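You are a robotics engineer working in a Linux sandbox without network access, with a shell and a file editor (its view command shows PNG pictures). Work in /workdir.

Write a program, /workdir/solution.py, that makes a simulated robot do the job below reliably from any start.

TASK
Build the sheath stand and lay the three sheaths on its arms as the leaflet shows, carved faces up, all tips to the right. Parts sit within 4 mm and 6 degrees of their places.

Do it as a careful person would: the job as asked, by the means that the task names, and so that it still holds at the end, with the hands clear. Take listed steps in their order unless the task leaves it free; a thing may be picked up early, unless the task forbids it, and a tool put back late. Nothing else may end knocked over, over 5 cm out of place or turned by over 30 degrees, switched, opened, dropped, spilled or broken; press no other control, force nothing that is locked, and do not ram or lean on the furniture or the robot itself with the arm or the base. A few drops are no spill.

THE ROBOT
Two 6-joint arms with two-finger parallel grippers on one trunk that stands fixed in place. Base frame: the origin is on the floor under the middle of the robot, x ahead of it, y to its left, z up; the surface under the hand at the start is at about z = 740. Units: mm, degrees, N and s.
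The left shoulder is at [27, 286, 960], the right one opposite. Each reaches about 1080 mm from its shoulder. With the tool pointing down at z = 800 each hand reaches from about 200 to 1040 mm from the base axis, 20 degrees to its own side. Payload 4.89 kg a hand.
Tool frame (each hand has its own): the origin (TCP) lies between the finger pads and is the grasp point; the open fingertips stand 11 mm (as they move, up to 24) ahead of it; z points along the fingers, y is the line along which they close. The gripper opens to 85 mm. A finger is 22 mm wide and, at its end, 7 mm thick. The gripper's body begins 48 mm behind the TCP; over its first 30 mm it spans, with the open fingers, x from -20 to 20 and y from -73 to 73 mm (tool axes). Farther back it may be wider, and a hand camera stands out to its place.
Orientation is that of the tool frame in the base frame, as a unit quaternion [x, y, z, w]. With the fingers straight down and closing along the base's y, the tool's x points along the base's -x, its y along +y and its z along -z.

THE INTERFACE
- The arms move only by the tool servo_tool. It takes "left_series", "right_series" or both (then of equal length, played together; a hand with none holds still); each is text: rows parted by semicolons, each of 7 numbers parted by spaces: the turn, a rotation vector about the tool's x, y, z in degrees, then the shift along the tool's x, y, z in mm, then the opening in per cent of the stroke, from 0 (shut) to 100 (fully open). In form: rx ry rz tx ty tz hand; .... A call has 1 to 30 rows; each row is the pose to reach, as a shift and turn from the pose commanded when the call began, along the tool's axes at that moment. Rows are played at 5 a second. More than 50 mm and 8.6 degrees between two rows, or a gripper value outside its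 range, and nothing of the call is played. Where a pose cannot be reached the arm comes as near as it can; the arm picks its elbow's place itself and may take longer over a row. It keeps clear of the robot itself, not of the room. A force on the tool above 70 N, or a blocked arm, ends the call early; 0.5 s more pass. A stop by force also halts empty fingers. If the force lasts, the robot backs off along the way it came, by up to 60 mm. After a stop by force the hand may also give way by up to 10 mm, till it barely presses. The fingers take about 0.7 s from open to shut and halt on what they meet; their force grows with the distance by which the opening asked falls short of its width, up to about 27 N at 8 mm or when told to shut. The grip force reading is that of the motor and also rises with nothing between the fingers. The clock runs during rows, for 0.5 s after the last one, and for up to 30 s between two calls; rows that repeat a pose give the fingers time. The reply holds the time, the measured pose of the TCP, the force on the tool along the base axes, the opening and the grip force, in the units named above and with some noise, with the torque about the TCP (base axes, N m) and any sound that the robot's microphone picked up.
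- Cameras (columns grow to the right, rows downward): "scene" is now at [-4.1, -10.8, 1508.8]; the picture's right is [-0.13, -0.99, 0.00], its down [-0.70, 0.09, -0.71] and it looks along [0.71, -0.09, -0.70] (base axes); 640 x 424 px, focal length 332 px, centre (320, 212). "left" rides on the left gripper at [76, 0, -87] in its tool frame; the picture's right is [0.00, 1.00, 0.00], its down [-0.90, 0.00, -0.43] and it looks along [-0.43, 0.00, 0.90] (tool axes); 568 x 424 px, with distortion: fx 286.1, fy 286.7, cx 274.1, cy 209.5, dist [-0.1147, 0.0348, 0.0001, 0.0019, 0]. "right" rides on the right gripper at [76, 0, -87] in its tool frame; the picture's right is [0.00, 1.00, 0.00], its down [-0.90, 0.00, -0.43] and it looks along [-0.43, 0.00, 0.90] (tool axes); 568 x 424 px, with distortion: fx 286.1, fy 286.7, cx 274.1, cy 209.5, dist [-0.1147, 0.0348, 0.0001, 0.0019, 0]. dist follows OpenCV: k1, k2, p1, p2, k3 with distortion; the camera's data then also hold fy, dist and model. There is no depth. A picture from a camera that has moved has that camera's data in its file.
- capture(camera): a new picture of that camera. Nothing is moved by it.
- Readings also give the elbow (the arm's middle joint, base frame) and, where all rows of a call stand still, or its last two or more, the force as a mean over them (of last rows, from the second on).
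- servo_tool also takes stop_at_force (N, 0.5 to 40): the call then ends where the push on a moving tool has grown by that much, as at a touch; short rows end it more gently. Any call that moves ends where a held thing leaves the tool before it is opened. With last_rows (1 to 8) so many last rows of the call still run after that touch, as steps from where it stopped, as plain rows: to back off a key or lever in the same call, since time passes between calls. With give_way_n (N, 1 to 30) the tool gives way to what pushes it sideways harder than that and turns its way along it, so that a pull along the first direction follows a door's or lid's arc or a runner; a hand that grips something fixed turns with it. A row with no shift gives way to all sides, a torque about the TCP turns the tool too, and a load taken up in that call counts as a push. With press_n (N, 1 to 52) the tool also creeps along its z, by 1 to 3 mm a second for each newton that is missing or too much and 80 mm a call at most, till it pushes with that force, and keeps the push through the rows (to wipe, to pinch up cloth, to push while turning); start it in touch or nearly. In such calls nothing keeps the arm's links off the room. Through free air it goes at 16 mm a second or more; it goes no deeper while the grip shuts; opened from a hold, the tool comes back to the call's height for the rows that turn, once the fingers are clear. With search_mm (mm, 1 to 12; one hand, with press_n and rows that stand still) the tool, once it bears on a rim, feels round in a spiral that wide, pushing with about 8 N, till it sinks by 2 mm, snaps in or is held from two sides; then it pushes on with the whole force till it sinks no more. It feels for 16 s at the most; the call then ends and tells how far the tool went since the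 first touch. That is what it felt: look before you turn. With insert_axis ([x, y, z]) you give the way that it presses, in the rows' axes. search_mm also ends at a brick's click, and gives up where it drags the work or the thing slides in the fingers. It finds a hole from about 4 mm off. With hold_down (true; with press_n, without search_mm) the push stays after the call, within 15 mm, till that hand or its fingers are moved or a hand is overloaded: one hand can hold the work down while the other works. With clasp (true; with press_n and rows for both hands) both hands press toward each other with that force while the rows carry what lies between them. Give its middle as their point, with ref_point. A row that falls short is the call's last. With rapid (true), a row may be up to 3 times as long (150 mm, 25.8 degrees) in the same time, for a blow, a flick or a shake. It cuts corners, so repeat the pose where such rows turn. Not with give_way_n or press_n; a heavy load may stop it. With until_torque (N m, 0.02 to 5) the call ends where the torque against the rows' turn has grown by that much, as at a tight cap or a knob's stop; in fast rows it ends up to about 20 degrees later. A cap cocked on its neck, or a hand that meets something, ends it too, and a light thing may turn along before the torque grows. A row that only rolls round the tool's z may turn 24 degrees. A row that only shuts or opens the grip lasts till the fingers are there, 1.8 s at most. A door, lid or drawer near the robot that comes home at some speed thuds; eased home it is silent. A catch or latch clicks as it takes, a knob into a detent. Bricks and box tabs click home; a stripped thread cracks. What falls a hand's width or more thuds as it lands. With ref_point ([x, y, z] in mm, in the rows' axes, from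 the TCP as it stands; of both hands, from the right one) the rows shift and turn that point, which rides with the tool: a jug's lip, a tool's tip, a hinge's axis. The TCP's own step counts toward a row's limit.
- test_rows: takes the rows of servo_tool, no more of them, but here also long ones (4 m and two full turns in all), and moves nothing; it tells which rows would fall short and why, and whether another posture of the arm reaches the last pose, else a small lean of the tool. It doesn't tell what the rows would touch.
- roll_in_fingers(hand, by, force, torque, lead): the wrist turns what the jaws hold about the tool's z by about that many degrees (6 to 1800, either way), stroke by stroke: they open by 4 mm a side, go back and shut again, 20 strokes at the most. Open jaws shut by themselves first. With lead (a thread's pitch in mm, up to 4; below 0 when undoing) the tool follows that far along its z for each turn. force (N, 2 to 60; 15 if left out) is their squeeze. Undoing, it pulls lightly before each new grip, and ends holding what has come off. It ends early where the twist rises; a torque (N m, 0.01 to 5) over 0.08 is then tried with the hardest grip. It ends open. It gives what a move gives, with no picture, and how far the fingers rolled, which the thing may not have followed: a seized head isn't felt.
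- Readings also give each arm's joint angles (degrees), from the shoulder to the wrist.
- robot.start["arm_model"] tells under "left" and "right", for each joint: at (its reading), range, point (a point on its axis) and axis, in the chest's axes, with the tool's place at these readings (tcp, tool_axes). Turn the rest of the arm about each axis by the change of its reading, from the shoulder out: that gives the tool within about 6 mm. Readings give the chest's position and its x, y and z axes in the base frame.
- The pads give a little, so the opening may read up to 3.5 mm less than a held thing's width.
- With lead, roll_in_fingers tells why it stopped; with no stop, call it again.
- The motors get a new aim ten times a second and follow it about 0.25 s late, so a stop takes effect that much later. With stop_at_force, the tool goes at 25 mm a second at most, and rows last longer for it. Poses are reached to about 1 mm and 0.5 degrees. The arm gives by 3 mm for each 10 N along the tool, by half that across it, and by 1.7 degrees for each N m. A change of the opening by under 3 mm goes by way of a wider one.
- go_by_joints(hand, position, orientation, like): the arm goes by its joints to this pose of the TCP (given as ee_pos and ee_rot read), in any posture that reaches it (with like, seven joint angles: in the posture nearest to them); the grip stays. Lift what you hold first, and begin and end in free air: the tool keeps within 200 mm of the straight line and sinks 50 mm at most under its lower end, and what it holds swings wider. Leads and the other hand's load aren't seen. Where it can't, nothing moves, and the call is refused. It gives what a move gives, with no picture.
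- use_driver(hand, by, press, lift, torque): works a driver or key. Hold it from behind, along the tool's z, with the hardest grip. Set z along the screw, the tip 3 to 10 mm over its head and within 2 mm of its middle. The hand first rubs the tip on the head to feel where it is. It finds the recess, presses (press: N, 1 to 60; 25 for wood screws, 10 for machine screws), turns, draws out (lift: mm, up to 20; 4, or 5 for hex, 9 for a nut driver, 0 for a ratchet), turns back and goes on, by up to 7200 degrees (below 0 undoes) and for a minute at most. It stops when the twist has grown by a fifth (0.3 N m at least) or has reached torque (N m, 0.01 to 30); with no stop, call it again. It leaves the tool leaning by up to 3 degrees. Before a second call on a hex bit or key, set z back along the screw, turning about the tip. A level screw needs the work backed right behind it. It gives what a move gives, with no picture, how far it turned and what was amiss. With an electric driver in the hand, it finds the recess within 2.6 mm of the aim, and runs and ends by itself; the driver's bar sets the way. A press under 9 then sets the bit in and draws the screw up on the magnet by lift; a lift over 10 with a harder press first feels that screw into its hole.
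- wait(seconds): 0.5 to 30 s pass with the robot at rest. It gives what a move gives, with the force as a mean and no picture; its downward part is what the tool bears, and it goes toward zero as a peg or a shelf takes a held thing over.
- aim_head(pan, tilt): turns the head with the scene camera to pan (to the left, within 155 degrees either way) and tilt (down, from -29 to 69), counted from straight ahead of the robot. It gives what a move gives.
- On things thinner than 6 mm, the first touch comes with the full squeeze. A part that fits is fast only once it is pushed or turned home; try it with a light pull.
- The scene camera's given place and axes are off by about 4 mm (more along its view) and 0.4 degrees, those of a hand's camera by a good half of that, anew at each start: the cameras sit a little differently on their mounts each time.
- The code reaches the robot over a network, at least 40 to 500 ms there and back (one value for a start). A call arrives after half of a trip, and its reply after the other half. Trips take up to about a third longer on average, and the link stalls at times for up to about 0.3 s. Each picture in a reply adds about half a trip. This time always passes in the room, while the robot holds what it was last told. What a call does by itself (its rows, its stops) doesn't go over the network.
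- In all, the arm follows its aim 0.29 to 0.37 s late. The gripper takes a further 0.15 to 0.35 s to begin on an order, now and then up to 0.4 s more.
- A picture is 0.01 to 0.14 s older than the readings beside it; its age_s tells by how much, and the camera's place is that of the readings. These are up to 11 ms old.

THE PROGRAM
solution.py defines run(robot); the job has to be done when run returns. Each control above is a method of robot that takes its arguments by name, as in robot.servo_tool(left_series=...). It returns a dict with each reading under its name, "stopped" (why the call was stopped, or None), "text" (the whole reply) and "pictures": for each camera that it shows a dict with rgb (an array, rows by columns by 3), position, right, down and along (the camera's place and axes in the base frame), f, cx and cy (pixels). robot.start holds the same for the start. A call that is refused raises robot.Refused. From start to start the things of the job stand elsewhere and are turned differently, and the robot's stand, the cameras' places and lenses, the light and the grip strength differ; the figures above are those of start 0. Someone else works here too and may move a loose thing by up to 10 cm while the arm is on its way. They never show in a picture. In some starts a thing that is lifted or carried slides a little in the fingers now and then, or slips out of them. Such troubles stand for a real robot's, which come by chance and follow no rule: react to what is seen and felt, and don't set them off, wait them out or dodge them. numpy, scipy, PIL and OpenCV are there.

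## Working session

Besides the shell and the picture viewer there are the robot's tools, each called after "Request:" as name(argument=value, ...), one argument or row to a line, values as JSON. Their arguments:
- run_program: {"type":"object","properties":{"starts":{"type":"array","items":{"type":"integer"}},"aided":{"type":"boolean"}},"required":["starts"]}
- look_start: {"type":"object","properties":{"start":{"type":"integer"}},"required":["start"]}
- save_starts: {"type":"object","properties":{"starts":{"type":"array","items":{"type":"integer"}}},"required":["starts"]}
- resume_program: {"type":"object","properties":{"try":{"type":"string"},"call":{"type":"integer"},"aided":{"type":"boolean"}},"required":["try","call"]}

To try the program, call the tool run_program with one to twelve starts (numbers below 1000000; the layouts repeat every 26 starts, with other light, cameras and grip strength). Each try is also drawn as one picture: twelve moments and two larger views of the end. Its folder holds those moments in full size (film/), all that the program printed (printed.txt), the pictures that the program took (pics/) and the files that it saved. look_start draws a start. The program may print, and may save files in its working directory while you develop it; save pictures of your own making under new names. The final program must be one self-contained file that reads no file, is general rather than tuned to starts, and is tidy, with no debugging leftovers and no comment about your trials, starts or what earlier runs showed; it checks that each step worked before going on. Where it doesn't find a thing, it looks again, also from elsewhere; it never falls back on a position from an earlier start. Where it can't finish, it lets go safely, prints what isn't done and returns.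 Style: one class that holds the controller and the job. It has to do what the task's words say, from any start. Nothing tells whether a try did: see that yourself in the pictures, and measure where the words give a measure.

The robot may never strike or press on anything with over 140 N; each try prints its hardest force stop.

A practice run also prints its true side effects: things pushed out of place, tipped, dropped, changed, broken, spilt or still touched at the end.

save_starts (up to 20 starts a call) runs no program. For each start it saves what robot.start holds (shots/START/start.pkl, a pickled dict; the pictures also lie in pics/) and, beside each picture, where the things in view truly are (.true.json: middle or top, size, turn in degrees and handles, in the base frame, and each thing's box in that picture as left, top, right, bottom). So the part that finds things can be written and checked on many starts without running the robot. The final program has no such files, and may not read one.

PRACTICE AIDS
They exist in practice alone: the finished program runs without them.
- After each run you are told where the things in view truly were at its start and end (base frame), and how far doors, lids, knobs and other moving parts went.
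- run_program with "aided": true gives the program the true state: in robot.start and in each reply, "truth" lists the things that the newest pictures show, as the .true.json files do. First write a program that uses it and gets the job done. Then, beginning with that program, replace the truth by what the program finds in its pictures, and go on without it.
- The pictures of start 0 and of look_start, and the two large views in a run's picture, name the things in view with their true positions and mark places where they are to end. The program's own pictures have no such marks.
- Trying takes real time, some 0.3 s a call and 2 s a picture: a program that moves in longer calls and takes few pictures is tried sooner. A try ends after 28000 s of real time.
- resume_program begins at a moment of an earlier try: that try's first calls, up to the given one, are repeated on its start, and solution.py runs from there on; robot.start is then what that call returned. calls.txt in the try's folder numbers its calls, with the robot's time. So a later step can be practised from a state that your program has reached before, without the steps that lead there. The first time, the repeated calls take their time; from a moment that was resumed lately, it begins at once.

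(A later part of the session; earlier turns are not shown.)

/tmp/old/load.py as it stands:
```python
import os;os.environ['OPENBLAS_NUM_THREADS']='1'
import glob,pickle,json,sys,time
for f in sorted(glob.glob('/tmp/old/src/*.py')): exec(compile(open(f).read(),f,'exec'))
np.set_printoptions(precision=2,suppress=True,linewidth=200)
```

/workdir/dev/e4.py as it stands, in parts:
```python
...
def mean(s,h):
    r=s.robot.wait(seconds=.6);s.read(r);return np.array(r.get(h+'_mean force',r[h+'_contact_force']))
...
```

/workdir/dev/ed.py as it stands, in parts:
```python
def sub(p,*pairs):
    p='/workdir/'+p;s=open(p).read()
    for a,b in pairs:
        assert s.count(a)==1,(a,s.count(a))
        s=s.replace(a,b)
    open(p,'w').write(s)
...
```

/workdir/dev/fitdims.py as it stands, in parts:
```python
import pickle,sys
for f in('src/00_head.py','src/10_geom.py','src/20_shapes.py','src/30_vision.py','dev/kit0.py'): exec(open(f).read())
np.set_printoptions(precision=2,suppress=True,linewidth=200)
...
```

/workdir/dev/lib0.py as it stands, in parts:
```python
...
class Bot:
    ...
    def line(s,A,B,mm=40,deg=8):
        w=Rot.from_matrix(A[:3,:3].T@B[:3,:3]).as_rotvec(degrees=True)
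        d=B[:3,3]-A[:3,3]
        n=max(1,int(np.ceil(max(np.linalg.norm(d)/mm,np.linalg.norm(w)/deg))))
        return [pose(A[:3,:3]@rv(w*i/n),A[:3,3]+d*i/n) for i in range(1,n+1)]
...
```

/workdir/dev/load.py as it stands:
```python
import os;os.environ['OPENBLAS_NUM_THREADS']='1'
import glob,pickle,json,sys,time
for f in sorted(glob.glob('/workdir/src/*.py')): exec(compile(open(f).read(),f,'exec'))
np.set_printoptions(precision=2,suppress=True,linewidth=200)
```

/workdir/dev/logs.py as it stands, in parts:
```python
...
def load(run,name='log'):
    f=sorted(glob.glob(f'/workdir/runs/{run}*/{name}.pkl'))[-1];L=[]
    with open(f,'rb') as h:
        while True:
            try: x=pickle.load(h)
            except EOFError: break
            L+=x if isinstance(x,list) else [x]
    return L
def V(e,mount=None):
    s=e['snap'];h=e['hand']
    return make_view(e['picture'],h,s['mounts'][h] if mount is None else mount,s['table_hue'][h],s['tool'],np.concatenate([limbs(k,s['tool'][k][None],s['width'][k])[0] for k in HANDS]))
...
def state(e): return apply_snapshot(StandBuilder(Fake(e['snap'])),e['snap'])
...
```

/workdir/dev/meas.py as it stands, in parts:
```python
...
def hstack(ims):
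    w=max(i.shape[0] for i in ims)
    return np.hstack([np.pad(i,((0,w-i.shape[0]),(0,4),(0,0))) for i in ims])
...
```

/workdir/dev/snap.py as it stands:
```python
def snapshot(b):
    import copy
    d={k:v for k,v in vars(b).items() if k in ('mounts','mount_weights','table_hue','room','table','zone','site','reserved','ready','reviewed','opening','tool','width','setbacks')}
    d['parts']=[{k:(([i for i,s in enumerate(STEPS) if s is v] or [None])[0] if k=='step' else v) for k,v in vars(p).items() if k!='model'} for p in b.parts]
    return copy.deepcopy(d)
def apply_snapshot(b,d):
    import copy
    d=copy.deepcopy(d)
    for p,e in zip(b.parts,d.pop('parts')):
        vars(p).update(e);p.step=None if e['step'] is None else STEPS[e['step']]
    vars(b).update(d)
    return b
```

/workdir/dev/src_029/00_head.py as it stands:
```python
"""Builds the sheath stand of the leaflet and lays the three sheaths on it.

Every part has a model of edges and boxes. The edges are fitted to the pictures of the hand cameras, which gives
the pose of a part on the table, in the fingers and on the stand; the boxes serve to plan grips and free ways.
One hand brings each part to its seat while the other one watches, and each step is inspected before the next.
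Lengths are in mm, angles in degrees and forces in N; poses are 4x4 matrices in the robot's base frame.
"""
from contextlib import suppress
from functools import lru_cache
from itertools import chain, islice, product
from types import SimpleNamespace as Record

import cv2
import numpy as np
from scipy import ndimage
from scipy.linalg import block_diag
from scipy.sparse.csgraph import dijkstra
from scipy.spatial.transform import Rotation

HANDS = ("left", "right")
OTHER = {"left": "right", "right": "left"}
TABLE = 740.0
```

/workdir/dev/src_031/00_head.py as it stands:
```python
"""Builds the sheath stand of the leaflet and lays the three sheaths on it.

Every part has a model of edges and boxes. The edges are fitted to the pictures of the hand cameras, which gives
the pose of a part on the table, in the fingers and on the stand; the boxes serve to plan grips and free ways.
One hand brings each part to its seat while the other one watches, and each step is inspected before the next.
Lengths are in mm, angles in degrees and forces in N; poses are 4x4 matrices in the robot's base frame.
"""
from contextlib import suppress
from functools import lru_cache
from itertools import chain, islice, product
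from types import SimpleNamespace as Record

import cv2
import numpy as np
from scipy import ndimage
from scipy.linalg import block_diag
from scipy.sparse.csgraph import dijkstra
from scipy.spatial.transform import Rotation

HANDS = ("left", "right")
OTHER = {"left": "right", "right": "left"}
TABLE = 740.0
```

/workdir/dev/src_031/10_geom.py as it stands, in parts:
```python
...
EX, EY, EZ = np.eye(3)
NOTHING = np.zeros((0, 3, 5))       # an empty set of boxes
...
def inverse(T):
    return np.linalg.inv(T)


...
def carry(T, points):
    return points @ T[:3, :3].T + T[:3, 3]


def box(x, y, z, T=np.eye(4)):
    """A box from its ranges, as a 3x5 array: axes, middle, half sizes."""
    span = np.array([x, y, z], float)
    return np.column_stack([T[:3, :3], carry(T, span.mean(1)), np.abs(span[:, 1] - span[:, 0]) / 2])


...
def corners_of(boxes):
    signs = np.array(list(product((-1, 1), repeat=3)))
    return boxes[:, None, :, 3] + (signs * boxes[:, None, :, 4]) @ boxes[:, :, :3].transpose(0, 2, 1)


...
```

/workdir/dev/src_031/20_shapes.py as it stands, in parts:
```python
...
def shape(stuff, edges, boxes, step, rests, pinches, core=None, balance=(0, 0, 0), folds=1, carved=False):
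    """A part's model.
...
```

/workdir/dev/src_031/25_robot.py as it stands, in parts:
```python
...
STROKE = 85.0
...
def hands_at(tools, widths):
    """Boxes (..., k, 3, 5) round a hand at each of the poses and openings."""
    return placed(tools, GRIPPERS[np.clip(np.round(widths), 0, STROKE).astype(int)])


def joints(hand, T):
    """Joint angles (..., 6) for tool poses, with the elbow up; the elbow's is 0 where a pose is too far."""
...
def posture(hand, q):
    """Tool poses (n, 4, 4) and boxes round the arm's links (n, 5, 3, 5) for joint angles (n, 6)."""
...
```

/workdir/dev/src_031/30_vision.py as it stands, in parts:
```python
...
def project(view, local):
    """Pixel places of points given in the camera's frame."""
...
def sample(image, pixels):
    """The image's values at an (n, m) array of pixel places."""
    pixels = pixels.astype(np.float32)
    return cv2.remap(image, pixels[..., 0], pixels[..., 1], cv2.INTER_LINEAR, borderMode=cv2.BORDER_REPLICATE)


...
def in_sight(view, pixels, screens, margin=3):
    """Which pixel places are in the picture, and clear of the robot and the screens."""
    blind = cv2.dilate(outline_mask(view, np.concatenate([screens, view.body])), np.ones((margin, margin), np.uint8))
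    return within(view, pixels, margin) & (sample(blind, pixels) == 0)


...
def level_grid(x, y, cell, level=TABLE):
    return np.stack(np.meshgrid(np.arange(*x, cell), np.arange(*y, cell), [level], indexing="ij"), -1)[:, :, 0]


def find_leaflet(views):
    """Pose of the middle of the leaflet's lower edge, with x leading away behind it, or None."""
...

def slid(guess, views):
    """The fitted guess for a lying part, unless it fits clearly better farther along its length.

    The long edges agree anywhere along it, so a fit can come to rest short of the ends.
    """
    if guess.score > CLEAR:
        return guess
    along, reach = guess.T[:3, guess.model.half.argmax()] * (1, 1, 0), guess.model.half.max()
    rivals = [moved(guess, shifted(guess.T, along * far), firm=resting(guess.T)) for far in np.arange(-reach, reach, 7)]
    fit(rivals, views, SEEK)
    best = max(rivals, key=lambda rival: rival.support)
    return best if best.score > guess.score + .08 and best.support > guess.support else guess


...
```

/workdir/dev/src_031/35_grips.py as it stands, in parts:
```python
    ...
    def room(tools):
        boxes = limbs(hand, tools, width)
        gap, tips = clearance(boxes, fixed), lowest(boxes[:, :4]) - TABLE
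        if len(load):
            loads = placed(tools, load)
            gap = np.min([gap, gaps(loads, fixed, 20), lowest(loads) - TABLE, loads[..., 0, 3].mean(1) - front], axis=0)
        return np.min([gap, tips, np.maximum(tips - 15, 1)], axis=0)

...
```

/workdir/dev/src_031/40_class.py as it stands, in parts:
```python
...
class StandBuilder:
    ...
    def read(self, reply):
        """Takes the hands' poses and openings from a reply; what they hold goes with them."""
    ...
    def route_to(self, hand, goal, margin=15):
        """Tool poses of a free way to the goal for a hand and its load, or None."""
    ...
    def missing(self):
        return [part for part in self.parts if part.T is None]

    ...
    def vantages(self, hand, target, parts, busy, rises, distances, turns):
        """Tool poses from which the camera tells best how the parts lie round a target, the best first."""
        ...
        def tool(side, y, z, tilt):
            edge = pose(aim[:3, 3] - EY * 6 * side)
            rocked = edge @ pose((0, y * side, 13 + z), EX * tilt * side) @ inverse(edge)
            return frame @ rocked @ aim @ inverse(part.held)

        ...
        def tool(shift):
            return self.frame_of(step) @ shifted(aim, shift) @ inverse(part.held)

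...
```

```bash
cd /workdir; grep -n -B12 -A14 "forearm" runs/032_start227/dbg.txt | cut -c1-220; head -5 runs/032_start227/dbg.txt | cut -c1-220; grep -n -i "block" runs/032_start227/calls.txt | cut -c1-300; echo; grep -l "blocked" runs/*/printed.txt; cat src/25_robot.py
```

```text
171-        truth-mine [ 0.18 -0.31 -0.19] tilt 0
172-     push 15.9 went 15.9  F [0.2, -0.3, 1.9]
173-     hold True 0.45 moved [0.04 0.04 0.71] [-0.09  0.15  0.  ]
174-   align [545s c291 v93 cpu76] 0.46/0.9 0.75/0.3 part [-0.35  0.1  -0.  ] [-0.35  0.44 -0.26]
175-        truth-mine [0.33 0.01 0.29] tilt 0
176-   inspect [556s c295 v95 cpu76] 0.27/1.0 0.23/1.0 0.20/0.9 0.18/0.8 0.48/0.9 0.45/1.0
177-      finial True [-0.27 -0.19 -0.18] [-1.08 -0.02  0.32]
178-        truth-mine [-0.54 -0.15  0.47] tilt 0 true off seat [-0.22 -0.75  0.3 ] dyaw 36.0
179-MOUNT dark sheath [  0.  -26.   74.2] [556s c295 v95 cpu76]
180-   LOST dark sheath [562s c297 v96 cpu78] 0.21/0.9 0.57/0.6
181-!!! [562s c297 v96 cpu79] the dark sheath is not where it was ['advance', 'mount', 'mount', 'fetch', 'pick', 'take'] 0.22/0.9 0.24/0.9 0.35/0.9 0.31/0.9 0.35/0.9 0.31/0.9
182-   LOOK FOR dark sheath [ 943.51 -507.54  750.  ] [574s c301 v96 cpu79]
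183:!!! [586s c308 v99 cpu79] the right arm did not get there: stopped in row 9 (right hand): the arm was blocked (forearm on something outside); the commanded pose is now the measured one ['advance', 'look_around', 'loo
184-   inspect [608s c323 v105 cpu85] 0.69/0.5
185-      upright True [ 1.52  0.54 -0.02] [-0.03 -0.09  0.19]
186-        truth-mine [-0.14  0.62  0.03] tilt 0 true off seat [-0.37 -0.49  0.  ] dyaw 0.0
187-      upright True [1.27 0.87 0.01] [ 0.04 -0.06 -0.66]
188-        truth-mine [-0.1  -0.05 -0.04] tilt 0 true off seat [0.07 0.4  0.  ] dyaw 0.0
189-MOUNT dark sheath [  0.  -26.   74.2] [608s c323 v105 cpu85]
190-     face 1.0
191-  close right dark sheath [617s c325 v106 cpu88] grip [-24.82   0.    15.97] [ 0.17  0.   -0.98] [0. 1. 0.] 0.09/0.6 0.10/0.6 0.09/0.6 0.09/0.6 0.13/0.7 0.09/0.7
192-        truth-mine [-0.01  0.12 -0.  ] tilt 0
193-     width 37.5 want 36.9 F [1.0, 0.1, -0.2]
194-     face 1.0
195-     hold True 0.61 moved [ 0.13  0.08 -0.08] [ 0.    0.06 -0.03]
196-  close left dark sheath [644s c335 v108 cpu89] grip [ 37.85 -12.18   0.  ] [0.17 0.98 0.  ] [0. 0. 1.] 0.66/0.7
197-        truth-mine [ 0.44  0.12 -0.33] tilt 37
survey [25s c16 v8 cpu25] missing [] mounts [ 1.1  -0.56  5.03 -0.02 -0.11 -0.  ] [-0.82 -1.    1.09  0.01 -0.01  0.16] leaflet [1134.12 -171.9   875.88]
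MOUNT upright [-75.  28. 107.] [25s c16 v8 cpu26]
  close left upright [52s c18 v9 cpu27] grip [-14.17   0.   -39.84] [ 0.94  0.   -0.34] [0. 1. 0.] 0.85/0.7 0.84/0.7 0.68/0.4 0.76/0.3 0.73/0.4
        truth-mine [ 0.67 -0.5   0.01] tilt 90
     width 54.0 want 54 F [-1.5, 0.0, 0.3]

runs/032_start227/printed.txt


# ---------------------------------------------------------------- the robot's body

SHOULDER = np.array([60.0, 420.0, 960.0])       # of the left arm; the right one is its mirror image
UPPER_ARM, FOREARM, WRIST_SIDE, WRIST, TOOL = 425.0, 392.0, 134.0, 100.0, 242.0
JOINT_LOW = np.array([-80, -40, 17, 5, 14, -171])
JOINT_HIGH = np.array([80, 105, 150, 265, 145, 171])
MIRROR = {"left": np.eye(4), "right": np.diag([1.0, -1, 1, 1])}
STROKE = 85.0
CAMERA = facing((-.431, 0, .9024), np.array([-.9024, 0, -.431]), (76, 0, -87))


def fingertip(width):
    """How far the fingertips stand ahead of the TCP at this opening."""
    return np.sqrt(57.15 ** 2 - (width / 2 - 4.9) ** 2) - 32.6


def gripper(width):
    """Boxes round a hand at an opening, in the tool's frame; the four of the fingers come first."""
    half, tip = width / 2, fingertip(width)
    fingers, links = [], []
    for s in (1, -1):
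        knee = (0, s * (57 + half * .2), -58 - half * .45)
        fingers += [box((-11, 11), (s * half, s * (half + 7)), (tip - 38, tip)),
                    box((-9, 9), (s * half, s * (half + 12)), (tip - 38, tip - 4))]
        links += [box((-14, 14), (s * (half + 1), s * (half + 28)), (tip - 51, tip - 38)),
                  bar((0, s * (half + 8), tip - 40), (0, s * 12.7, -77), 20, 7),
                  bar((0, s * (half + 24), tip - 43), knee, 14, 8), bar(knee, (0, s * 30, -82), 14, 8)]
    body = [box((-20, 20), (-24, 24), (-80, -47)), box((-20, 20), (-43, 43), (-95, -66)),
            box((-61, -30), (-19, 19), (-113, -76)), box((-22, 22), (-14, 14), (-24, 3), CAMERA),
            box((30, 70), (-12, 12), (-122, -98))]
    return np.array(fingers + links + body + drum(39, (-190, -84)) + drum(43, (-298, -190)))


GRIPPERS = np.array([gripper(width) for width in np.arange(STROKE + 1)])


def hands_at(tools, widths):
    """Boxes (..., k, 3, 5) round a hand at each of the poses and openings."""
    return placed(tools, GRIPPERS[np.clip(np.round(widths), 0, STROKE).astype(int)])


def joints(hand, T):
    """Joint angles (..., 6) for tool poses, with the elbow up; the elbow's is 0 where a pose is too far."""
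    T = MIRROR[hand] @ T @ MIRROR[hand]
    z = T[..., :3, 2]
    wrist = T[..., :3, 3] - TOOL * z - SHOULDER
    away = np.maximum(np.hypot(wrist[..., 0], wrist[..., 1]), WRIST_SIDE)
    pan = np.arctan2(wrist[..., 1], wrist[..., 0]) + np.arcsin(WRIST_SIDE / away)
    c, s = np.cos(pan), np.sin(pan)
    swing = np.arccos(np.clip(z[..., 0] * s - z[..., 1] * c, -1, 1))
    pitch = np.arctan2(-z[..., 0] * c - z[..., 1] * s, -z[..., 2])
    out = wrist[..., 0] * c + wrist[..., 1] * s - WRIST * np.cos(pitch)
    up = wrist[..., 2] + WRIST * np.sin(pitch)
    elbow = np.arccos(np.clip((out ** 2 + up ** 2 - UPPER_ARM ** 2 - FOREARM ** 2) / (2 * UPPER_ARM * FOREARM), -1, 1))
    lift = np.arctan2(out, up) - np.arctan2(FOREARM * np.sin(elbow), UPPER_ARM + FOREARM * np.cos(elbow))
    axis = np.stack([c * np.cos(pitch), s * np.cos(pitch), -np.sin(pitch)], -1)
    roll = np.arctan2((axis * T[..., :3, 1]).sum(-1), -(axis * T[..., :3, 0]).sum(-1))
    return np.degrees(np.stack([-pan, lift, elbow, lift + elbow - pitch, swing, -roll], -1))


def leeway(q):
    """Degrees that the tightest joint has left; below 0 where the pose is out of reach."""
    return np.minimum(q - JOINT_LOW, JOINT_HIGH - q).min(-1)


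def posture(hand, q):
    """Tool poses (n, 4, 4) and boxes round the arm's links (n, 5, 3, 5) for joint angles (n, 6)."""
    pan, lift, elbow, bend, swing, roll = np.radians(q).T[:, :, None]
    out, side = np.cos(pan) * EX - np.sin(pan) * EY, np.sin(pan) * EX + np.cos(pan) * EY
    upper, lower, axis = (np.sin(a) * out + np.cos(a) * EZ
                          for a in (lift, lift + elbow, lift + elbow - bend + np.pi / 2))
    at_elbow = SHOULDER + UPPER_ARM * upper
    at_wrist = at_elbow + FOREARM * lower
    z = np.sin(swing) * np.cross(side, axis) - np.cos(swing) * side
    x = -np.cos(roll) * axis + np.sin(roll) * np.cross(z, axis)
    T = np.tile(np.eye(4), (len(q), 1, 1))
    T[:, :3] = np.stack([x, np.cross(z, x), z, at_wrist - WRIST_SIDE * side + WRIST * axis + TOOL * z], -1)
    links = [(upper, SHOULDER + UPPER_ARM / 2 * upper - 138 * side, (55, 55, UPPER_ARM / 2)),
             (lower, at_elbow - 72 * side, (58, 130, 58)),
             (lower, at_elbow + FOREARM / 2 * lower - 7 * side, (42, 42, FOREARM / 2)),
             (axis, at_wrist - 20 * side, (41, 75, 41)), (axis, at_wrist - WRIST_SIDE * side, (41, 41, 54))]
    boxes = np.stack([np.stack([np.cross(side, along), side, along, middle, np.broadcast_to(half, middle.shape)], -1)
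                      for along, middle, half in links], 1)
    return MIRROR[hand] @ T @ MIRROR[hand], placed(MIRROR[hand], boxes)


def limbs(hand, tools, widths):
    """Boxes (n, k, 3, 5) round an arm and its hand at each tool pose; the last eleven are the bulky ones."""
    return np.hstack([hands_at(tools, widths), posture(hand, joints(hand, tools))[1]])
```

```bash
cd /workdir; export OPENBLAS_NUM_THREADS=1; grep -n "^ *30[5-9]\b" runs/032_start227/calls.txt | cut -c1-400; sed -n 14,40p runs/032_start228/dbg.txt | cut -c1-200; cat > t.py <<'E'
exec(open('/workdir/dev/logs.py').read())
L=load('032_start227')
for k in range(95,101):
    b=state(L[k]);print(k,L[k]['hand'],L[k]['call'],b.tool['right'][:3,3],b.tool['right'][:3,2],joints('right',b.tool['right']))
print(b.room[:,:,3:]);print(b.zone)
E
python3 t.py; ls runs/032_start227/film
```

```text
305:305 579.7 s capture
306:306 583.1 s servo_tool
307:307 583.3 s capture
308:308 586.0 s servo_tool
309:309 587.1 s servo_tool
        truth-mine [-1.08 -0.01  0.  ] tilt 0
     width 39.7 want 39.6 F [0.5, -1.8, 0.0]
   slid to [920.6   99.95 754.  ] [  0.     0.   -79.75] wanted [920. 100. 754.] [  0.    -0.01 -80.  ] 0.71/1.0 0.71/1.0 0.71/1.0 0.71/1.0 0.71/1.0
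        truth-mine [-0.6   0.05  0.  ] tilt 0
MOUNT upright [-75.  28. 107.] [97s c39 v13 cpu29]
  close left upright [100s c41 v14 cpu30] grip [-14.41   0.     8.32] [ 0.87  0.   -0.5 ] [0. 1. 0.] 0.76/0.6 0.79/0.9 0.90/0.3 0.74/1.0 0.75/1.0
        truth-mine [-1.    0.59 -0.01] tilt 90
     width 53.9 want 54 F [0.4, -0.7, 1.9]
     hold True 0.61 moved [ 0.3   0.02 -1.27] [ 0.25  0.48 -0.02]
   LOST base [122s c49 v16 cpu31] 0.09/0.7 0.88/0.4 0.56/1.0 0.69/0.9 0.71/0.6
!!! [122s c49 v16 cpu34] the base is not seen where it should be ['advance', 'mount', 'mount', 'bring', 'align', 'align'] 0.08/0.5 0.08/0.5 0.09/0.5 0.08/0.5 0.13/0.5 0.08/0.5
SET DOWN upright [132s c51 v16 cpu35]
     hold True 0.77 moved [-0.56 -0.25 -2.1 ] [-0.37 -0.12  0.04]
     push 21.0 went 19.4  F [0.7, 0.4, -0.1]
   down at [758.18 342.6  750.  ] [ 0.04 90.   -0.04] 0.75/0.5 0.78/1.0 0.86/0.6 0.75/1.0 0.75/0.9
        truth-mine [-1.18  0.4  -0.  ] tilt 90
SET DOWN arm [148s c58 v18 cpu36]
  close right arm [154s c60 v19 cpu37] grip [ 0.    0.   14.55] [ 0. -0. -1.] [-1.  0.  0.] 0.85/0.7 0.82/1.0 0.77/0.6 0.79/0.7 0.79/1.0 0.82/0.5
        truth-mine [ 0.23 -0.62 -0.5 ] tilt 0
     width 10.1 want 10 F [0.6, -0.6, 0.0]
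     hold True 0.57 moved [-0.05  1.52 -2.69] [ 1.06 -0.01  0.03]
     push 21.0 went 20.5  F [-0.8, 0.5, 2.2]
   down at [ 682.41 -205.38  751.5 ] [ -0.     0.   -59.93] 0.83/1.0 0.77/0.7
        truth-mine [-0.41 -0.62 -0.5 ] tilt 0
SLIDE [-107.19    3.52   -6.54] left [175s c72 v21 cpu38]
  close left base [182s c75 v22 cpu39] grip [-105.2    24.38   19.94] [ 0.    0.34 -0.94] [-1.  0.  0.] 0.57/1.0 0.57/1.0 0.57/1.0 0.57/1.0 0.57/1.0
        truth-mine [-0.81  0.07 -0.  ] tilt 0
95 right 297 [ 855.3 -525.2  825.3] [ 0.18  0.03 -0.98] [-18.59  47.46  73.18 129.75  85.29 -26.97]
96 right 303 [ 877.9 -452.   886.7] [ 0.25 -0.21 -0.94] [ -8.73  44.66  72.02 133.38  99.88  30.03]
97 right 305 [ 874.1 -490.2  894.2] [ 0.24 -0.06 -0.97] [-14.41  43.53  71.35 129.43  89.85   0.54]
98 right 307 [ 900.  -540.7  965. ] [ 0.18  0.43 -0.88] [-25.12  50.34  47.07  96.31  62.07  61.93]
99 left 314 [ 712.5 -329.  1110.3] [-0.03 -0.   -1.  ] [-3.71 22.33 67.31 87.71 90.24 -3.7 ]
100 right 315 [ 712.5 -329.  1110.3] [-0.03 -0.   -1.  ] [-3.71 22.33 67.31 87.71 90.24 -3.7 ]
[[[ 1134.12     8.  ]
  [ -171.9    218.  ]
  [  875.88   152.5 ]]

 [[  500.    1000.  ]
  [-1010.      62.5 ]
  [ 1000.    1000.  ]]

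 [[ 1000.     500.  ]
  [ 1026.25   473.75]
  [  525.     525.  ]]]
((np.float64(599.8899999999999), np.float64(-692.5)), (np.float64(1064.8899999999999), np.float64(347.5)))
00_0s.png
01_25s.png
02_85s.png
03_119s.png
04_149s.png
05_214s.png
06_266s.png
07_369s.png
08_457s.png
09_570s.png
10_791s.png
11_846s.png
```

```bash
cd /workdir; export OPENBLAS_NUM_THREADS=1; cat > t.py <<'E'
exec(open('/workdir/dev/logs.py').read())
L=load('032_start227')
b=state(L[98]);b.lens=V(L[98]);b.setbacks=1;b.opening=dict.fromkeys(HANDS,STROKE)
part=b.missing()[0];place=np.array([*part.last[:2],TABLE+20]);print(place)
stand=box((-125,125),(-70,70),(0,240),b.base.T)[None]
for seed in range(3):
    b.dice=np.random.default_rng(seed)
    for tool in b.vantages('right',place,[],stand,(45,55),(260,320),range(220,281,15))[:8]:
        way=b.route_to('right',tool)
        if way is not None: break
    print('seed',seed,len(way),tool[:3,3],tool[:3,2])
    for k,T in enumerate(way):
        q=joints('right',T);bx=posture('right',q[None])[1][0];c=corners_of(bx);h=corners_of(hands_at(T,85))
        print('  ',k+1,T[:3,3],q,'min y links',c[...,1].min(1).round(),'hand',h[...,1].min().round(),'min z',c[...,2].min(1).round())
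E
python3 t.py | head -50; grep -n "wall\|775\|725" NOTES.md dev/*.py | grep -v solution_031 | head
```

```text
[ 943.51 -507.54  760.  ]
seed 0 4 [ 885.71 -591.18  872.93] [ 0.29  0.73 -0.62]
   1 [ 896.96 -551.56  938.33] [-27.35  52.12  48.69  96.17  56.47  54.3 ] min y links [-516. -657. -786. -820. -695.] hand -745.0 min z [ 917. 1153. 1106. 1103. 1102.]
   2 [ 893.51 -563.39  914.25] [-29.58  53.89  50.31  96.02  50.86  46.67] min y links [-533. -675. -813. -848. -725.] hand -779.0 min z [ 916. 1140. 1074. 1068. 1066.]
   3 [ 889.76 -576.51  892.54] [-31.81  55.67  51.92  95.88  45.26  39.04] min y links [-551. -693. -838. -874. -755.] hand -811.0 min z [ 915. 1127. 1041. 1033. 1030.]
   4 [ 885.71 -591.18  872.93] [-34.04  57.45  53.54  95.73  39.65  31.41] min y links [-568. -711. -863. -899. -784.] hand -840.0 min z [ 914. 1114. 1009.  998.  994.]
seed 1 4 [ 885.71 -591.18  872.93] [ 0.29  0.73 -0.62]
   1 [ 896.96 -551.56  938.33] [-27.35  52.12  48.69  96.17  56.47  54.3 ] min y links [-516. -657. -786. -820. -695.] hand -745.0 min z [ 917. 1153. 1106. 1103. 1102.]
   2 [ 893.51 -563.39  914.25] [-29.58  53.89  50.31  96.02  50.86  46.67] min y links [-533. -675. -813. -848. -725.] hand -779.0 min z [ 916. 1140. 1074. 1068. 1066.]
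   3 [ 889.76 -576.51  892.54] [-31.81  55.67  51.92  95.88  45.26  39.04] min y links [-551. -693. -838. -874. -755.] hand -811.0 min z [ 915. 1127. 1041. 1033. 1030.]
   4 [ 885.71 -591.18  872.93] [-34.04  57.45  53.54  95.73  39.65  31.41] min y links [-568. -711. -863. -899. -784.] hand -840.0 min z [ 914. 1114. 1009.  998.  994.]
seed 2 7 [ 860.23 -626.47  913.16] [ 0.5   0.71 -0.49]
   1 [ 897.07 -551.82  953.05] [-27.12  50.25  50.24  98.53  57.45  64.77] min y links [-511. -651. -779. -813. -687.] hand -738.0 min z [ 918. 1164. 1119. 1118. 1118.]
   2 [ 893.29 -563.26  942.67] [-29.11  50.16  53.41 100.75  52.83  67.6 ] min y links [-523. -663. -800. -833. -710.] hand -766.0 min z [ 918. 1162. 1099. 1097. 1097.]
   3 [ 888.63 -575.08  933.84] [-31.1   50.08  56.59 102.96  48.21  70.43] min y links [-536. -675. -819. -852. -732.] hand -792.0 min z [ 918. 1161. 1080. 1077. 1076.]
   4 [ 883.05 -587.29  926.52] [-33.1   49.99  59.76 105.18  43.59  73.26] min y links [-548. -687. -836. -869. -752.] hand -815.0 min z [ 918. 1159. 1061. 1057. 1056.]
   5 [ 876.5  -599.92  920.67] [-35.09  49.9   62.93 107.39  38.97  76.09] min y links [-559. -698. -853. -885. -772.] hand -836.0 min z [ 918. 1158. 1043. 1037. 1036.]
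   6 [ 868.91 -612.98  916.24] [-37.08  49.82  66.1  109.61  34.35  78.92] min y links [-571. -709. -867. -900. -789.] hand -855.0 min z [ 918. 1157. 1025. 1018. 1016.]
   7 [ 860.23 -626.47  913.16] [-39.08  49.73  69.27 111.83  29.73  81.76] min y links [-582. -719. -881. -912. -805.] hand -870.0 min z [ 918. 1156. 1008.  999.  997.]
```

View /workdir/runs/032_start227/film/09_570s.png

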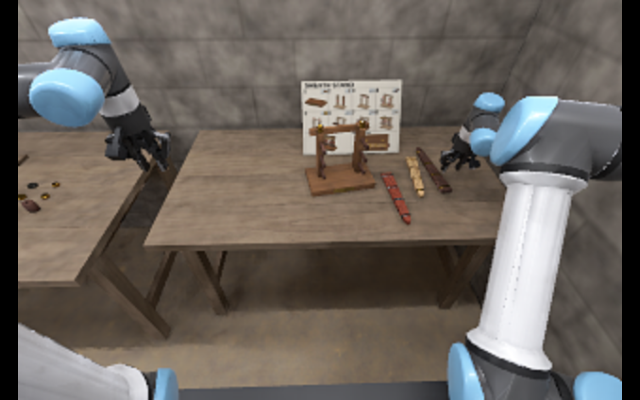

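```bash
cd /workdir; export OPENBLAS_NUM_THREADS=1; ls shots | tr '\n' ' '; cat > t.py <<'E'
exec(open('/workdir/dev/logs.py').read())
L=load('032_start227');ims=[]
b=state(L[8]);y0=b.zone[0][1]+520
def plan(views,level,x=(400,1400),y=(-1150,900),cell=2.5):
    grid=level_grid(x,y,cell,level);tot=np.zeros(grid.shape[:2]+(3,));w=np.zeros(grid.shape[:2])
    for v in views:
        local=carry(inverse(v.T),grid);px=project(v,local);ok=in_sight(v,px,NOTHING)&(local[...,2]>30)&(np.hypot(local[...,0],local[...,1])<1.5*local[...,2])
        k=ok/np.linalg.norm(local,axis=-1)**6*1e15;tot+=k[...,None]*sample(v.rgb,px);w+=k
    return (tot/(w[...,None]+1e-12))[::-1,::-1,::-1].astype('u1').copy()
im=plan([V(e) for e in L[:8]],TABLE)
for y,c in ((y0-775,(0,0,255)),(y0-720,(0,255,0)),(y0+700,(0,255,0)),(y0+725,(0,0,255))):
    u=int((900-y)/2.5);cv2.line(im,(u,0),(u,399),c,1)
ims=[cv2.resize(im,None,fx=1.385,fy=1.385)[:,:1136]]
cv2.imwrite('v/a.png',np.vstack([ims[0][:,:1135],np.hstack([V(L[k]).rgb[:,:,::-1] for k in (1,5)])[:,:1135]]))
E
python3 t.py
```

```text
0 1 10 11 12 13 14 15 16 17 18 19 2 20 21 22 23 24 25 3 4 5 6 7 8 9 
```

View /workdir/v/a.png

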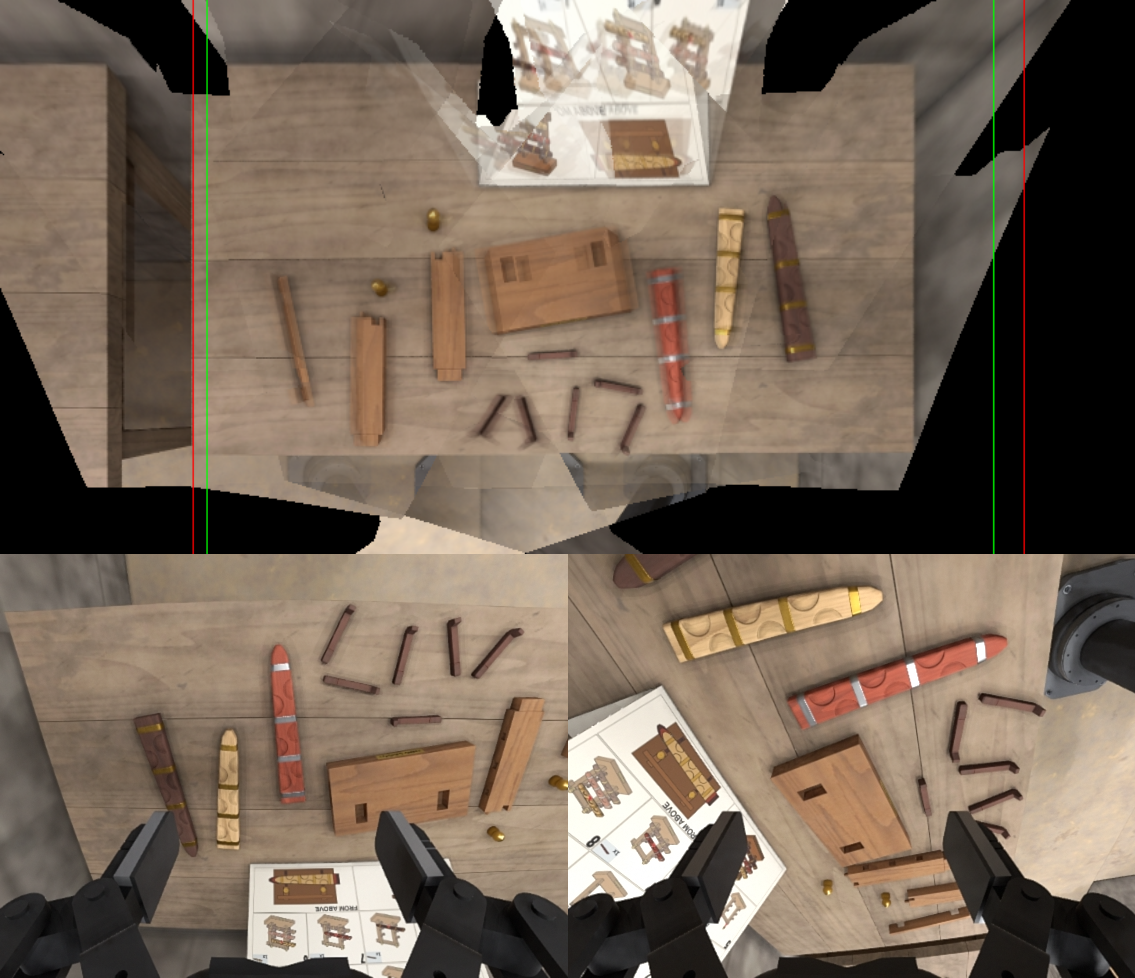

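```bash
cd /workdir; export OPENBLAS_NUM_THREADS=1; cat > t.py <<'E'
exec(open('/workdir/dev/logs.py').read())
def first(d,n=9):
    L=[]
    with open(d+'/log.pkl','rb') as h:
        for _ in range(n): L.append(pickle.load(h))
    return L
def steps(views,grid,axis):
    tot=0;w=0
    for v in views:
        local=carry(inverse(v.T),grid);px=project(v,local);ok=in_sight(v,px,NOTHING,9)&(local[...,2]>np.hypot(local[...,0],local[...,1])/1.5)
        s=sample(v.soft,px);s=s/(s[...,:1]+30).mean()
        if axis==0: s,ok=s.transpose(1,0,2),ok.T
        d=(s[:,2:]-s[:,:-2])*(ok[:,2:]&ok[:,:-2])[...,None]
        tot=tot+np.linalg.norm(d.sum(0),axis=-1);w=w+(ok[:,2:]&ok[:,:-2]).sum(0)
    return tot/(w+20)
for d in sorted(glob.glob('runs/0[23][0-9]_start*'),key=lambda d:int(d.split('start')[1])%26):
    if not os.path.exists(d+'/log.pkl'): continue
    L=first(d);b=state(L[8]);views=[V(e,b.mounts[e['hand']]) for e in L[:8]];y0=b.zone[0][1]+520;x0=b.zone[1][0]
    g=level_grid((680,1200),(-1000,1000),3.);ys=g[0,1:-1,1];s=steps(views,g,1)
    R=(ys>y0-820)&(ys<y0-500);Lf=(ys>y0+500)&(ys<y0+790)
    r,l=ys[R][s[R].argmax()],ys[Lf][s[Lf].argmax()]
    pair=s[:-433]+s[433:];mid=(ys[:-433]+ys[433:])/2;ok=np.abs(mid-y0)<200;c=mid[ok][pair[ok].argmax()];second=pair[ok&(np.abs(mid-c)>15)].max()
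    g=level_grid((450,750),(c-600,c+600),3.);xs=g[1:-1,0,0];f=steps(views,g,0)
    g=level_grid((250,520),(-1150,-550),3.,0.);wy=g[0,1:-1,1];ws=steps(views,g,1)
    print(int(d.split('start')[1])%26,d[-3:],'leaflet %.0f %.0f  right %.0f left %.0f width %.0f  mid %.0f (%.2f vs %.2f) leaflet-mid %.0f  front %.0f (x0-%.0f, %.2f)  wall-mid %.0f (%.2f)'%(x0,y0,r,l,l-r,c,pair[ok].max(),second,y0-c,xs[f.argmax()],x0-xs[f.argmax()],f.max(),wy[ws.argmax()]-c,ws.max()),flush=True)
E
python3 t.py
```

```text
0 182 leaflet 1076 -74  right -748 left 698 width 1446  mid -102 (0.59 vs 0.39) leaflet-mid 28  front 579 (x0-498, 0.19)  wall-mid -782 (0.05)
1 183 leaflet 1142 -213  right -748 left 548 width 1296  mid -102 (0.61 vs 0.02) leaflet-mid -112  front 681 (x0-461, 0.17)  wall-mid -782 (0.10)
1 t53 leaflet 1148 -206  right -748 left 551 width 1299  mid -98 (0.77 vs 0.02) leaflet-mid -107  front 681 (x0-468, 0.22)  wall-mid -784 (0.14)
2 184 leaflet 1040 -34  right -649 left 650 width 1299  mid 0 (0.67 vs 0.41) leaflet-mid -35  front 579 (x0-461, 0.16)  wall-mid -560 (0.04)
3 185 leaflet 1066 21  right -598 left 701 width 1299  mid 52 (0.88 vs 0.43) leaflet-mid -30  front 630 (x0-436, 0.17)  wall-mid -784 (0.06)
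4 186 leaflet 1088 -98  right -751 left 548 width 1299  mid -102 (0.67 vs 0.44) leaflet-mid 4  front 630 (x0-458, 0.21)  wall-mid -782 (0.06)Traceback (most recent call last):
  File "/workdir/t.py", line 18, in <module>
    L=first(d);b=state(L[8]);views=[V(e,b.mounts[e['hand']]) for e in L[:8]];y0=b.zone[0][1]+520;x0=b.zone[1][0]
  File "/workdir/t.py", line 5, in first
    for _ in range(n): L.append(pickle.load(h))
                                ~~~~~~~~~~~^^^
EOFError: Ran out of input
```

```bash
cd /workdir; export OPENBLAS_NUM_THREADS=1; sed -i "s/    if not os.path.exists(d+'\/log.pkl'): continue/    if not os.path.exists(d+'\/log.pkl') or int(d[5:8])<25: continue/" t.py; python3 t.py
```

```text
0 182 leaflet 1076 -74  right -748 left 698 width 1446  mid -102 (0.59 vs 0.39) leaflet-mid 28  front 579 (x0-498, 0.19)  wall-mid -782 (0.05)
1 183 leaflet 1142 -213  right -748 left 548 width 1296  mid -102 (0.61 vs 0.02) leaflet-mid -112  front 681 (x0-461, 0.17)  wall-mid -782 (0.10)
2 184 leaflet 1040 -34  right -649 left 650 width 1299  mid 0 (0.67 vs 0.41) leaflet-mid -35  front 579 (x0-461, 0.16)  wall-mid -560 (0.04)
3 185 leaflet 1066 21  right -598 left 701 width 1299  mid 52 (0.88 vs 0.43) leaflet-mid -30  front 630 (x0-436, 0.17)  wall-mid -784 (0.06)
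4 186 leaflet 1088 -98  right -751 left 548 width 1299  mid -102 (0.67 vs 0.44) leaflet-mid 4  front 630 (x0-458, 0.21)  wall-mid -782 (0.06)
5 187 leaflet 1022 51  right -550 left 749 width 1299  mid 100 (0.74 vs 0.34) leaflet-mid -48  front 582 (x0-440, 0.18)  wall-mid -656 (0.05)
5 213 leaflet 1026 51  right -550 left 749 width 1299  mid 100 (0.80 vs 0.32) leaflet-mid -48  front 579 (x0-446, 0.22)  wall-mid -838 (0.05)
6 188 leaflet 1116 94  right -550 left 749 width 1299  mid 100 (0.71 vs 0.31) leaflet-mid -5  front 630 (x0-486, 0.17)  wall-mid -782 (0.08)
7 189 leaflet 1062 170  right -550 left 749 width 1299  mid 100 (0.82 vs 0.38) leaflet-mid 70  front 582 (x0-480, 0.17)  wall-mid -784 (0.05)
8 190 leaflet 1064 16  right -598 left 701 width 1299  mid 52 (0.77 vs 0.34) leaflet-mid -35  front 579 (x0-486, 0.23)  wall-mid -656 (0.04)
9 191 leaflet 1069 3  right -649 left 650 width 1299  mid 0 (0.57 vs 0.33) leaflet-mid 2  front 582 (x0-487, 0.21)  wall-mid -784 (0.04)
10 140 leaflet 1069 99  right -550 left 752 width 1302  mid 100 (0.76 vs 0.36) leaflet-mid -0  front 582 (x0-487, 0.18)  wall-mid -682 (0.08)
10 218 leaflet 1069 102  right -550 left 749 width 1299  mid 100 (0.73 vs 0.37) leaflet-mid 2  front 579 (x0-490, 0.14)  wall-mid -680 (0.07)
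10 192 leaflet 1064 98  right -550 left 749 width 1299  mid 100 (0.79 vs 0.43) leaflet-mid -2  front 579 (x0-486, 0.19)  wall-mid -676 (0.10)
11 193 leaflet 1064 36  right -649 left 650 width 1299  mid 0 (0.63 vs 0.30) leaflet-mid 36  front 582 (x0-482, 0.29)  wall-mid -740 (0.11)
11 219 leaflet 1065 40  right -649 left 650 width 1299  mid 0 (0.72 vs 0.47) leaflet-mid 40  front 579 (x0-486, 0.18)  wall-mid -730 (0.07)
12 220 leaflet 1064 8  right -649 left 650 width 1299  mid 0 (0.72 vs 0.38) leaflet-mid 7  front 579 (x0-486, 0.22)  wall-mid -784 (0.04)
12 194 leaflet 1068 8  right -649 left 650 width 1299  mid 0 (0.82 vs 0.52) leaflet-mid 7  front 579 (x0-488, 0.15)  wall-mid -782 (0.03)
13 195 leaflet 1040 -22  right -649 left 650 width 1299  mid 0 (0.73 vs 0.42) leaflet-mid -23  front 579 (x0-462, 0.16)  wall-mid -784 (0.05)
13 221 leaflet 1042 -27  right -649 left 650 width 1299  mid 0 (0.69 vs 0.38) leaflet-mid -28  front 579 (x0-463, 0.16)  wall-mid -782 (0.04)
14 222 leaflet 1044 51  right -649 left 650 width 1299  mid 0 (0.62 vs 0.37) leaflet-mid 50  front 582 (x0-462, 0.18)  wall-mid -586 (0.06)
14 196 leaflet 1045 48  right -649 left 650 width 1299  mid 0 (0.74 vs 0.41) leaflet-mid 48  front 582 (x0-463, 0.15)  wall-mid -590 (0.05)
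14 196 leaflet 1045 48  right -649 left 650 width 1299  mid 0 (0.74 vs 0.41) leaflet-mid 48  front 582 (x0-463, 0.14)  wall-mid -592 (0.05)
15 223 leaflet 1022 94  right -649 left 647 width 1296  mid 0 (0.49 vs 0.31) leaflet-mid 94  front 579 (x0-444, 0.19)  wall-mid -808 (0.05)
15 197 leaflet 1021 93  right -649 left 650 width 1299  mid 0 (0.68 vs 0.35) leaflet-mid 92  front 582 (x0-439, 0.21)  wall-mid -782 (0.09)
16 224 leaflet 1057 92  right -601 left 698 width 1299  mid 48 (0.77 vs 0.47) leaflet-mid 43  front 579 (x0-478, 0.13)  wall-mid -682 (0.04)
16 198 leaflet 1057 92  right -601 left 698 width 1299  mid 48 (0.64 vs 0.41) leaflet-mid 43  front 582 (x0-475, 0.17)  wall-mid -682 (0.04)
17 199 leaflet 1044 -21  right -748 left 698 width 1446  mid -102 (0.55 vs 0.36) leaflet-mid 80  front 582 (x0-462, 0.18)  wall-mid -782 (0.05)
17 225 leaflet 1041 -24  right -751 left 548 width 1299  mid -102 (0.72 vs 0.42) leaflet-mid 78  front 579 (x0-462, 0.20)  wall-mid -784 (0.06)
17 173 leaflet 1039 -27  right -751 left 548 width 1299  mid -102 (0.50 vs 0.24) leaflet-mid 74  front 582 (x0-457, 0.23)  wall-mid -784 (0.06)
18 226 leaflet 1062 32  right -649 left 650 width 1299  mid 0 (0.70 vs 0.34) leaflet-mid 31  front 582 (x0-480, 0.27)  wall-mid -784 (0.06)
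18 200 leaflet 1060 30  right -649 left 650 width 1299  mid 0 (0.77 vs 0.40) leaflet-mid 30  front 579 (x0-481, 0.17)  wall-mid -784 (0.05)
19 227 leaflet 1065 -172  right -748 left 551 width 1299  mid -98 (0.69 vs 0.13) leaflet-mid -74  front 579 (x0-486, 0.20)  wall-mid -784 (0.07)
19 201 leaflet 1063 -176  right -748 left 551 width 1299  mid -98 (0.69 vs 0.13) leaflet-mid -77  front 582 (x0-481, 0.30)  wall-mid -784 (0.08)
20 202 leaflet 1094 40  right -550 left 749 width 1299  mid 100 (0.85 vs 0.18) leaflet-mid -59  front 630 (x0-464, 0.16)  wall-mid -784 (0.08)
20 228 leaflet 1099 38  right -550 left 752 width 1302  mid 100 (0.70 vs 0.16) leaflet-mid -62  front 630 (x0-469, 0.16)  wall-mid -782 (0.07)
21 203 leaflet 1063 88  right -550 left 749 width 1299  mid 100 (0.75 vs 0.34) leaflet-mid -11  front 582 (x0-481, 0.18)  wall-mid -784 (0.06)
22 178 leaflet 1074 3  right -649 left 650 width 1299  mid 0 (0.56 vs 0.28) leaflet-mid 2  front 579 (x0-494, 0.28)  wall-mid -782 (0.08)
22 204 leaflet 1072 0  right -649 left 650 width 1299  mid 0 (0.70 vs 0.42) leaflet-mid -0  front 579 (x0-493, 0.17)  wall-mid -784 (0.07)
23 205 leaflet 1048 -56  right -649 left 650 width 1299  mid 0 (0.70 vs 0.15) leaflet-mid -56  front 579 (x0-469, 0.18)  wall-mid -662 (0.08)
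23 179 leaflet 1048 -56  right -649 left 650 width 1299  mid 0 (0.68 vs 0.15) leaflet-mid -56  front 582 (x0-466, 0.16)  wall-mid -658 (0.05)
24 180 leaflet 1035 150  right -550 left 749 width 1299  mid 100 (0.70 vs 0.27) leaflet-mid 50  front 582 (x0-453, 0.30)  wall-mid -838 (0.09)
24 154 leaflet 1032 148  right -550 left 749 width 1299  mid 100 (0.83 vs 0.42) leaflet-mid 49  front 579 (x0-452, 0.18)  wall-mid -838 (0.07)
25 181 leaflet 1080 105  right -598 left 701 width 1299  mid 52 (0.78 vs 0.47) leaflet-mid 54  front 630 (x0-450, 0.18)  wall-mid -784 (0.10)
```

```bash
cd /workdir; export OPENBLAS_NUM_THREADS=1; grep -n "furnish\|zone\|\.room\|\.table\b" dev/mock.py dev/snap.py dev/runmock.py dev/site*.py dev/dbg.py | cut -c1-260; grep -n "zone\|self\.table\b" src/*.py | cut -c1-170; cat > t2.py <<'E'
exec(open('/workdir/dev/ed.py').read())
sub('src/30_vision.py',
('''def slid(guess, views):
''','''def edge_strengths(views, grid):
    """How clearly the pictures show a straight edge along each column of a level grid."""
    total, count = 0, 20
    for view in views:
        local = carry(inverse(view.T), grid)
        pixels = project(view, local)
        seen = in_sight(view, pixels, NOTHING, 9) & (np.hypot(local[..., 0], local[..., 1]) < 1.5 * local[..., 2])
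        colours, seen = sample(view.soft, pixels), seen[:, 4:] & seen[:, :-4]
        steps = (colours[:, 4:] - colours[:, :-4]) * seen[..., None] / view.soft[..., 0].mean()
        total, count = total + np.linalg.norm(steps.sum(0), axis=-1), count + seen.sum(0)
    return np.pad(total / count, 2)


def find_table(views, leaflet):
    """The middle of the table under the leaflet: where straight edges lie as far apart as it is deep and wide."""
    middle, cell = leaflet[:3, 3] - EX * 115, 2.5
    for across, along, half, length, spread in ((EY, EX, HALF_TABLE[1], 250, 220), (EX, EY, HALF_TABLE[0], 600, 90)):
        offsets, apart_by = np.arange(-half - spread, half + spread, cell), int(2 * half / cell)
        grid = middle + np.outer(offsets, across) + np.outer(np.arange(-length, length, 5), along)[:, None]
        strengths = edge_strengths(views, grid)
        middle = middle + across * (offsets[(strengths[:-apart_by] * strengths[apart_by:]).argmax()] + half)
    return middle[:2]


def slid(guess, views):
'''))
sub('src/00_head.py',('TABLE = 740.0\n','TABLE = 740.0                       # the height of the table top\nHALF_TABLE = np.array([350, 650])   # half its depth and width\n'))
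E
python3 t2.py; cat > dev/table_eval.py <<'E'
exec(open('/workdir/dev/logs.py').read())
_es=edge_strengths;S=[]
def edge_strengths(v,g): S.append(_es(v,g));return S[-1]
for d in sorted(glob.glob('runs/0[23][0-9]_start*'),key=lambda d:int(d.split('start')[1])%26):
    if not os.path.exists(d+'/log.pkl') or int(d[5:8])<25: continue
    with open(d+'/log.pkl','rb') as h: L=[pickle.load(h) for _ in range(9)]
    views=[V(e) for e in L[:8]];leaf=find_leaflet(views);t=time.time();m=find_table(views,leaf);t=time.time()-t;r=[]
    for s,n in zip(S[-2:],(520,280)):
        p=s[:-n]*s[n:];k=p.argmax();r.append(p[k]/max(p[np.abs(np.arange(len(p))-k)>6].max(),1e-9))
    print('%d:%.0f,%.0f(x%.0f,x%.0f)'%(int(d.split('start')[1])%26,*m,*r),end='  ',flush=True)
print(t)
E
python3 dev/table_eval.py
```

```text
dev/mock.py:76:                    if gaps(placed(P,part.model.boxes)[None],s.things(part))[0]>6 and P[0,3]>s.zone[0][0]+20: break
dev/mock.py:124:            s.room = np.array([box((-8, 8), (-218, 218), (0, 305), leaflet @ pose(turn=EY * 27))])
dev/mock.py:125:            s.furnish(leaflet)
dev/snap.py:3:    d={k:v for k,v in vars(b).items() if k in ('mounts','mount_weights','table_hue','room','table','zone','site','reserved','ready','reviewed','opening','tool','width','setbacks')}
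dev/dbg.py:56:        super().survey();say('survey',s.at(),'missing',[p.name for p in s.missing()],'mounts',*[np.r_[M[:3,3],turn_of(M)] for M in s.mounts.values()],'leaflet',s.room[0][:,3])
src/40_class.py:51:        self.table = self.zone = self.site = self.lens = None
src/40_class.py:144:        front = self.zone[0][0] + 10
src/40_class.py:210:                               model.rests[:rests], self.table)
src/40_class.py:266:        self.table = (520, 1260), leaflet[1, 3] + np.array([-720, 700])
src/40_class.py:280:        self.zone = (x - 465, y - 520), (x, y + 520)
src/40_class.py:385:            poses = np.concatenate([shifted(TURNS, (self.zone[0][0] + x, self.site[1, 3] + y, z))
src/40_class.py:577:        (front, right), (_, left) = self.zone
src/40_class.py:618:        (front, right), (_, left) = self.zone
src/40_class.py:643:                  & (ends[:, 0] > self.zone[0][0] + 100))
src/40_class.py:1006:        if self.zone is None:
src/40_class.py:1031:        if self.setbacks > 1 and self.zone:
0:929,-98(x18,x8)  1:1027,-100(x80,x9)  2:925,0(x26,x10)  3:978,53(x34,x10)  4:984,-102(x14,x3)  5:930,96(x18,x12)  5:928,101(x12,x11)  6:976,102(x18,x3)  7:926,94(x46,x7)  8:930,52(x16,x12)  9:929,-5(x33,x16)  10:926,96(x18,x8)  10:932,97(x15,x6)  10:924,97(x12,x7)  11:930,-1(x25,x8)  11:930,-2(x30,x5)  12:930,-0(x28,x15)  12:930,2(x44,x9)  13:930,5(x27,x8)  13:927,-5(x30,x9)  14:931,1(x36,x12)  14:930,1(x16,x16)  14:930,-2(x15,x18)  15:930,-3(x20,x12)  15:928,-4(x4,x14)  16:930,51(x20,x11)  16:927,51(x15,x11)  17:929,-98(x59,x16)  17:926,-99(x51,x14)  17:932,-102(x78,x12)  18:929,1(x34,x8)  18:928,0(x25,x6)  19:930,-100(x87,x14)  19:933,-100(x71,x5)  20:980,98(x31,x7)  20:981,100(x13,x8)  21:926,96(x28,x15)  22:928,1(x21,x15)  22:927,-2(x14,x8)  23:928,-1(x4,x6)  23:928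,2(x20,x5)  24:930,98(x21,x19)  24:929,98(x22,x12)  25:977,50(x3,x8)  0.10131525993347168
```

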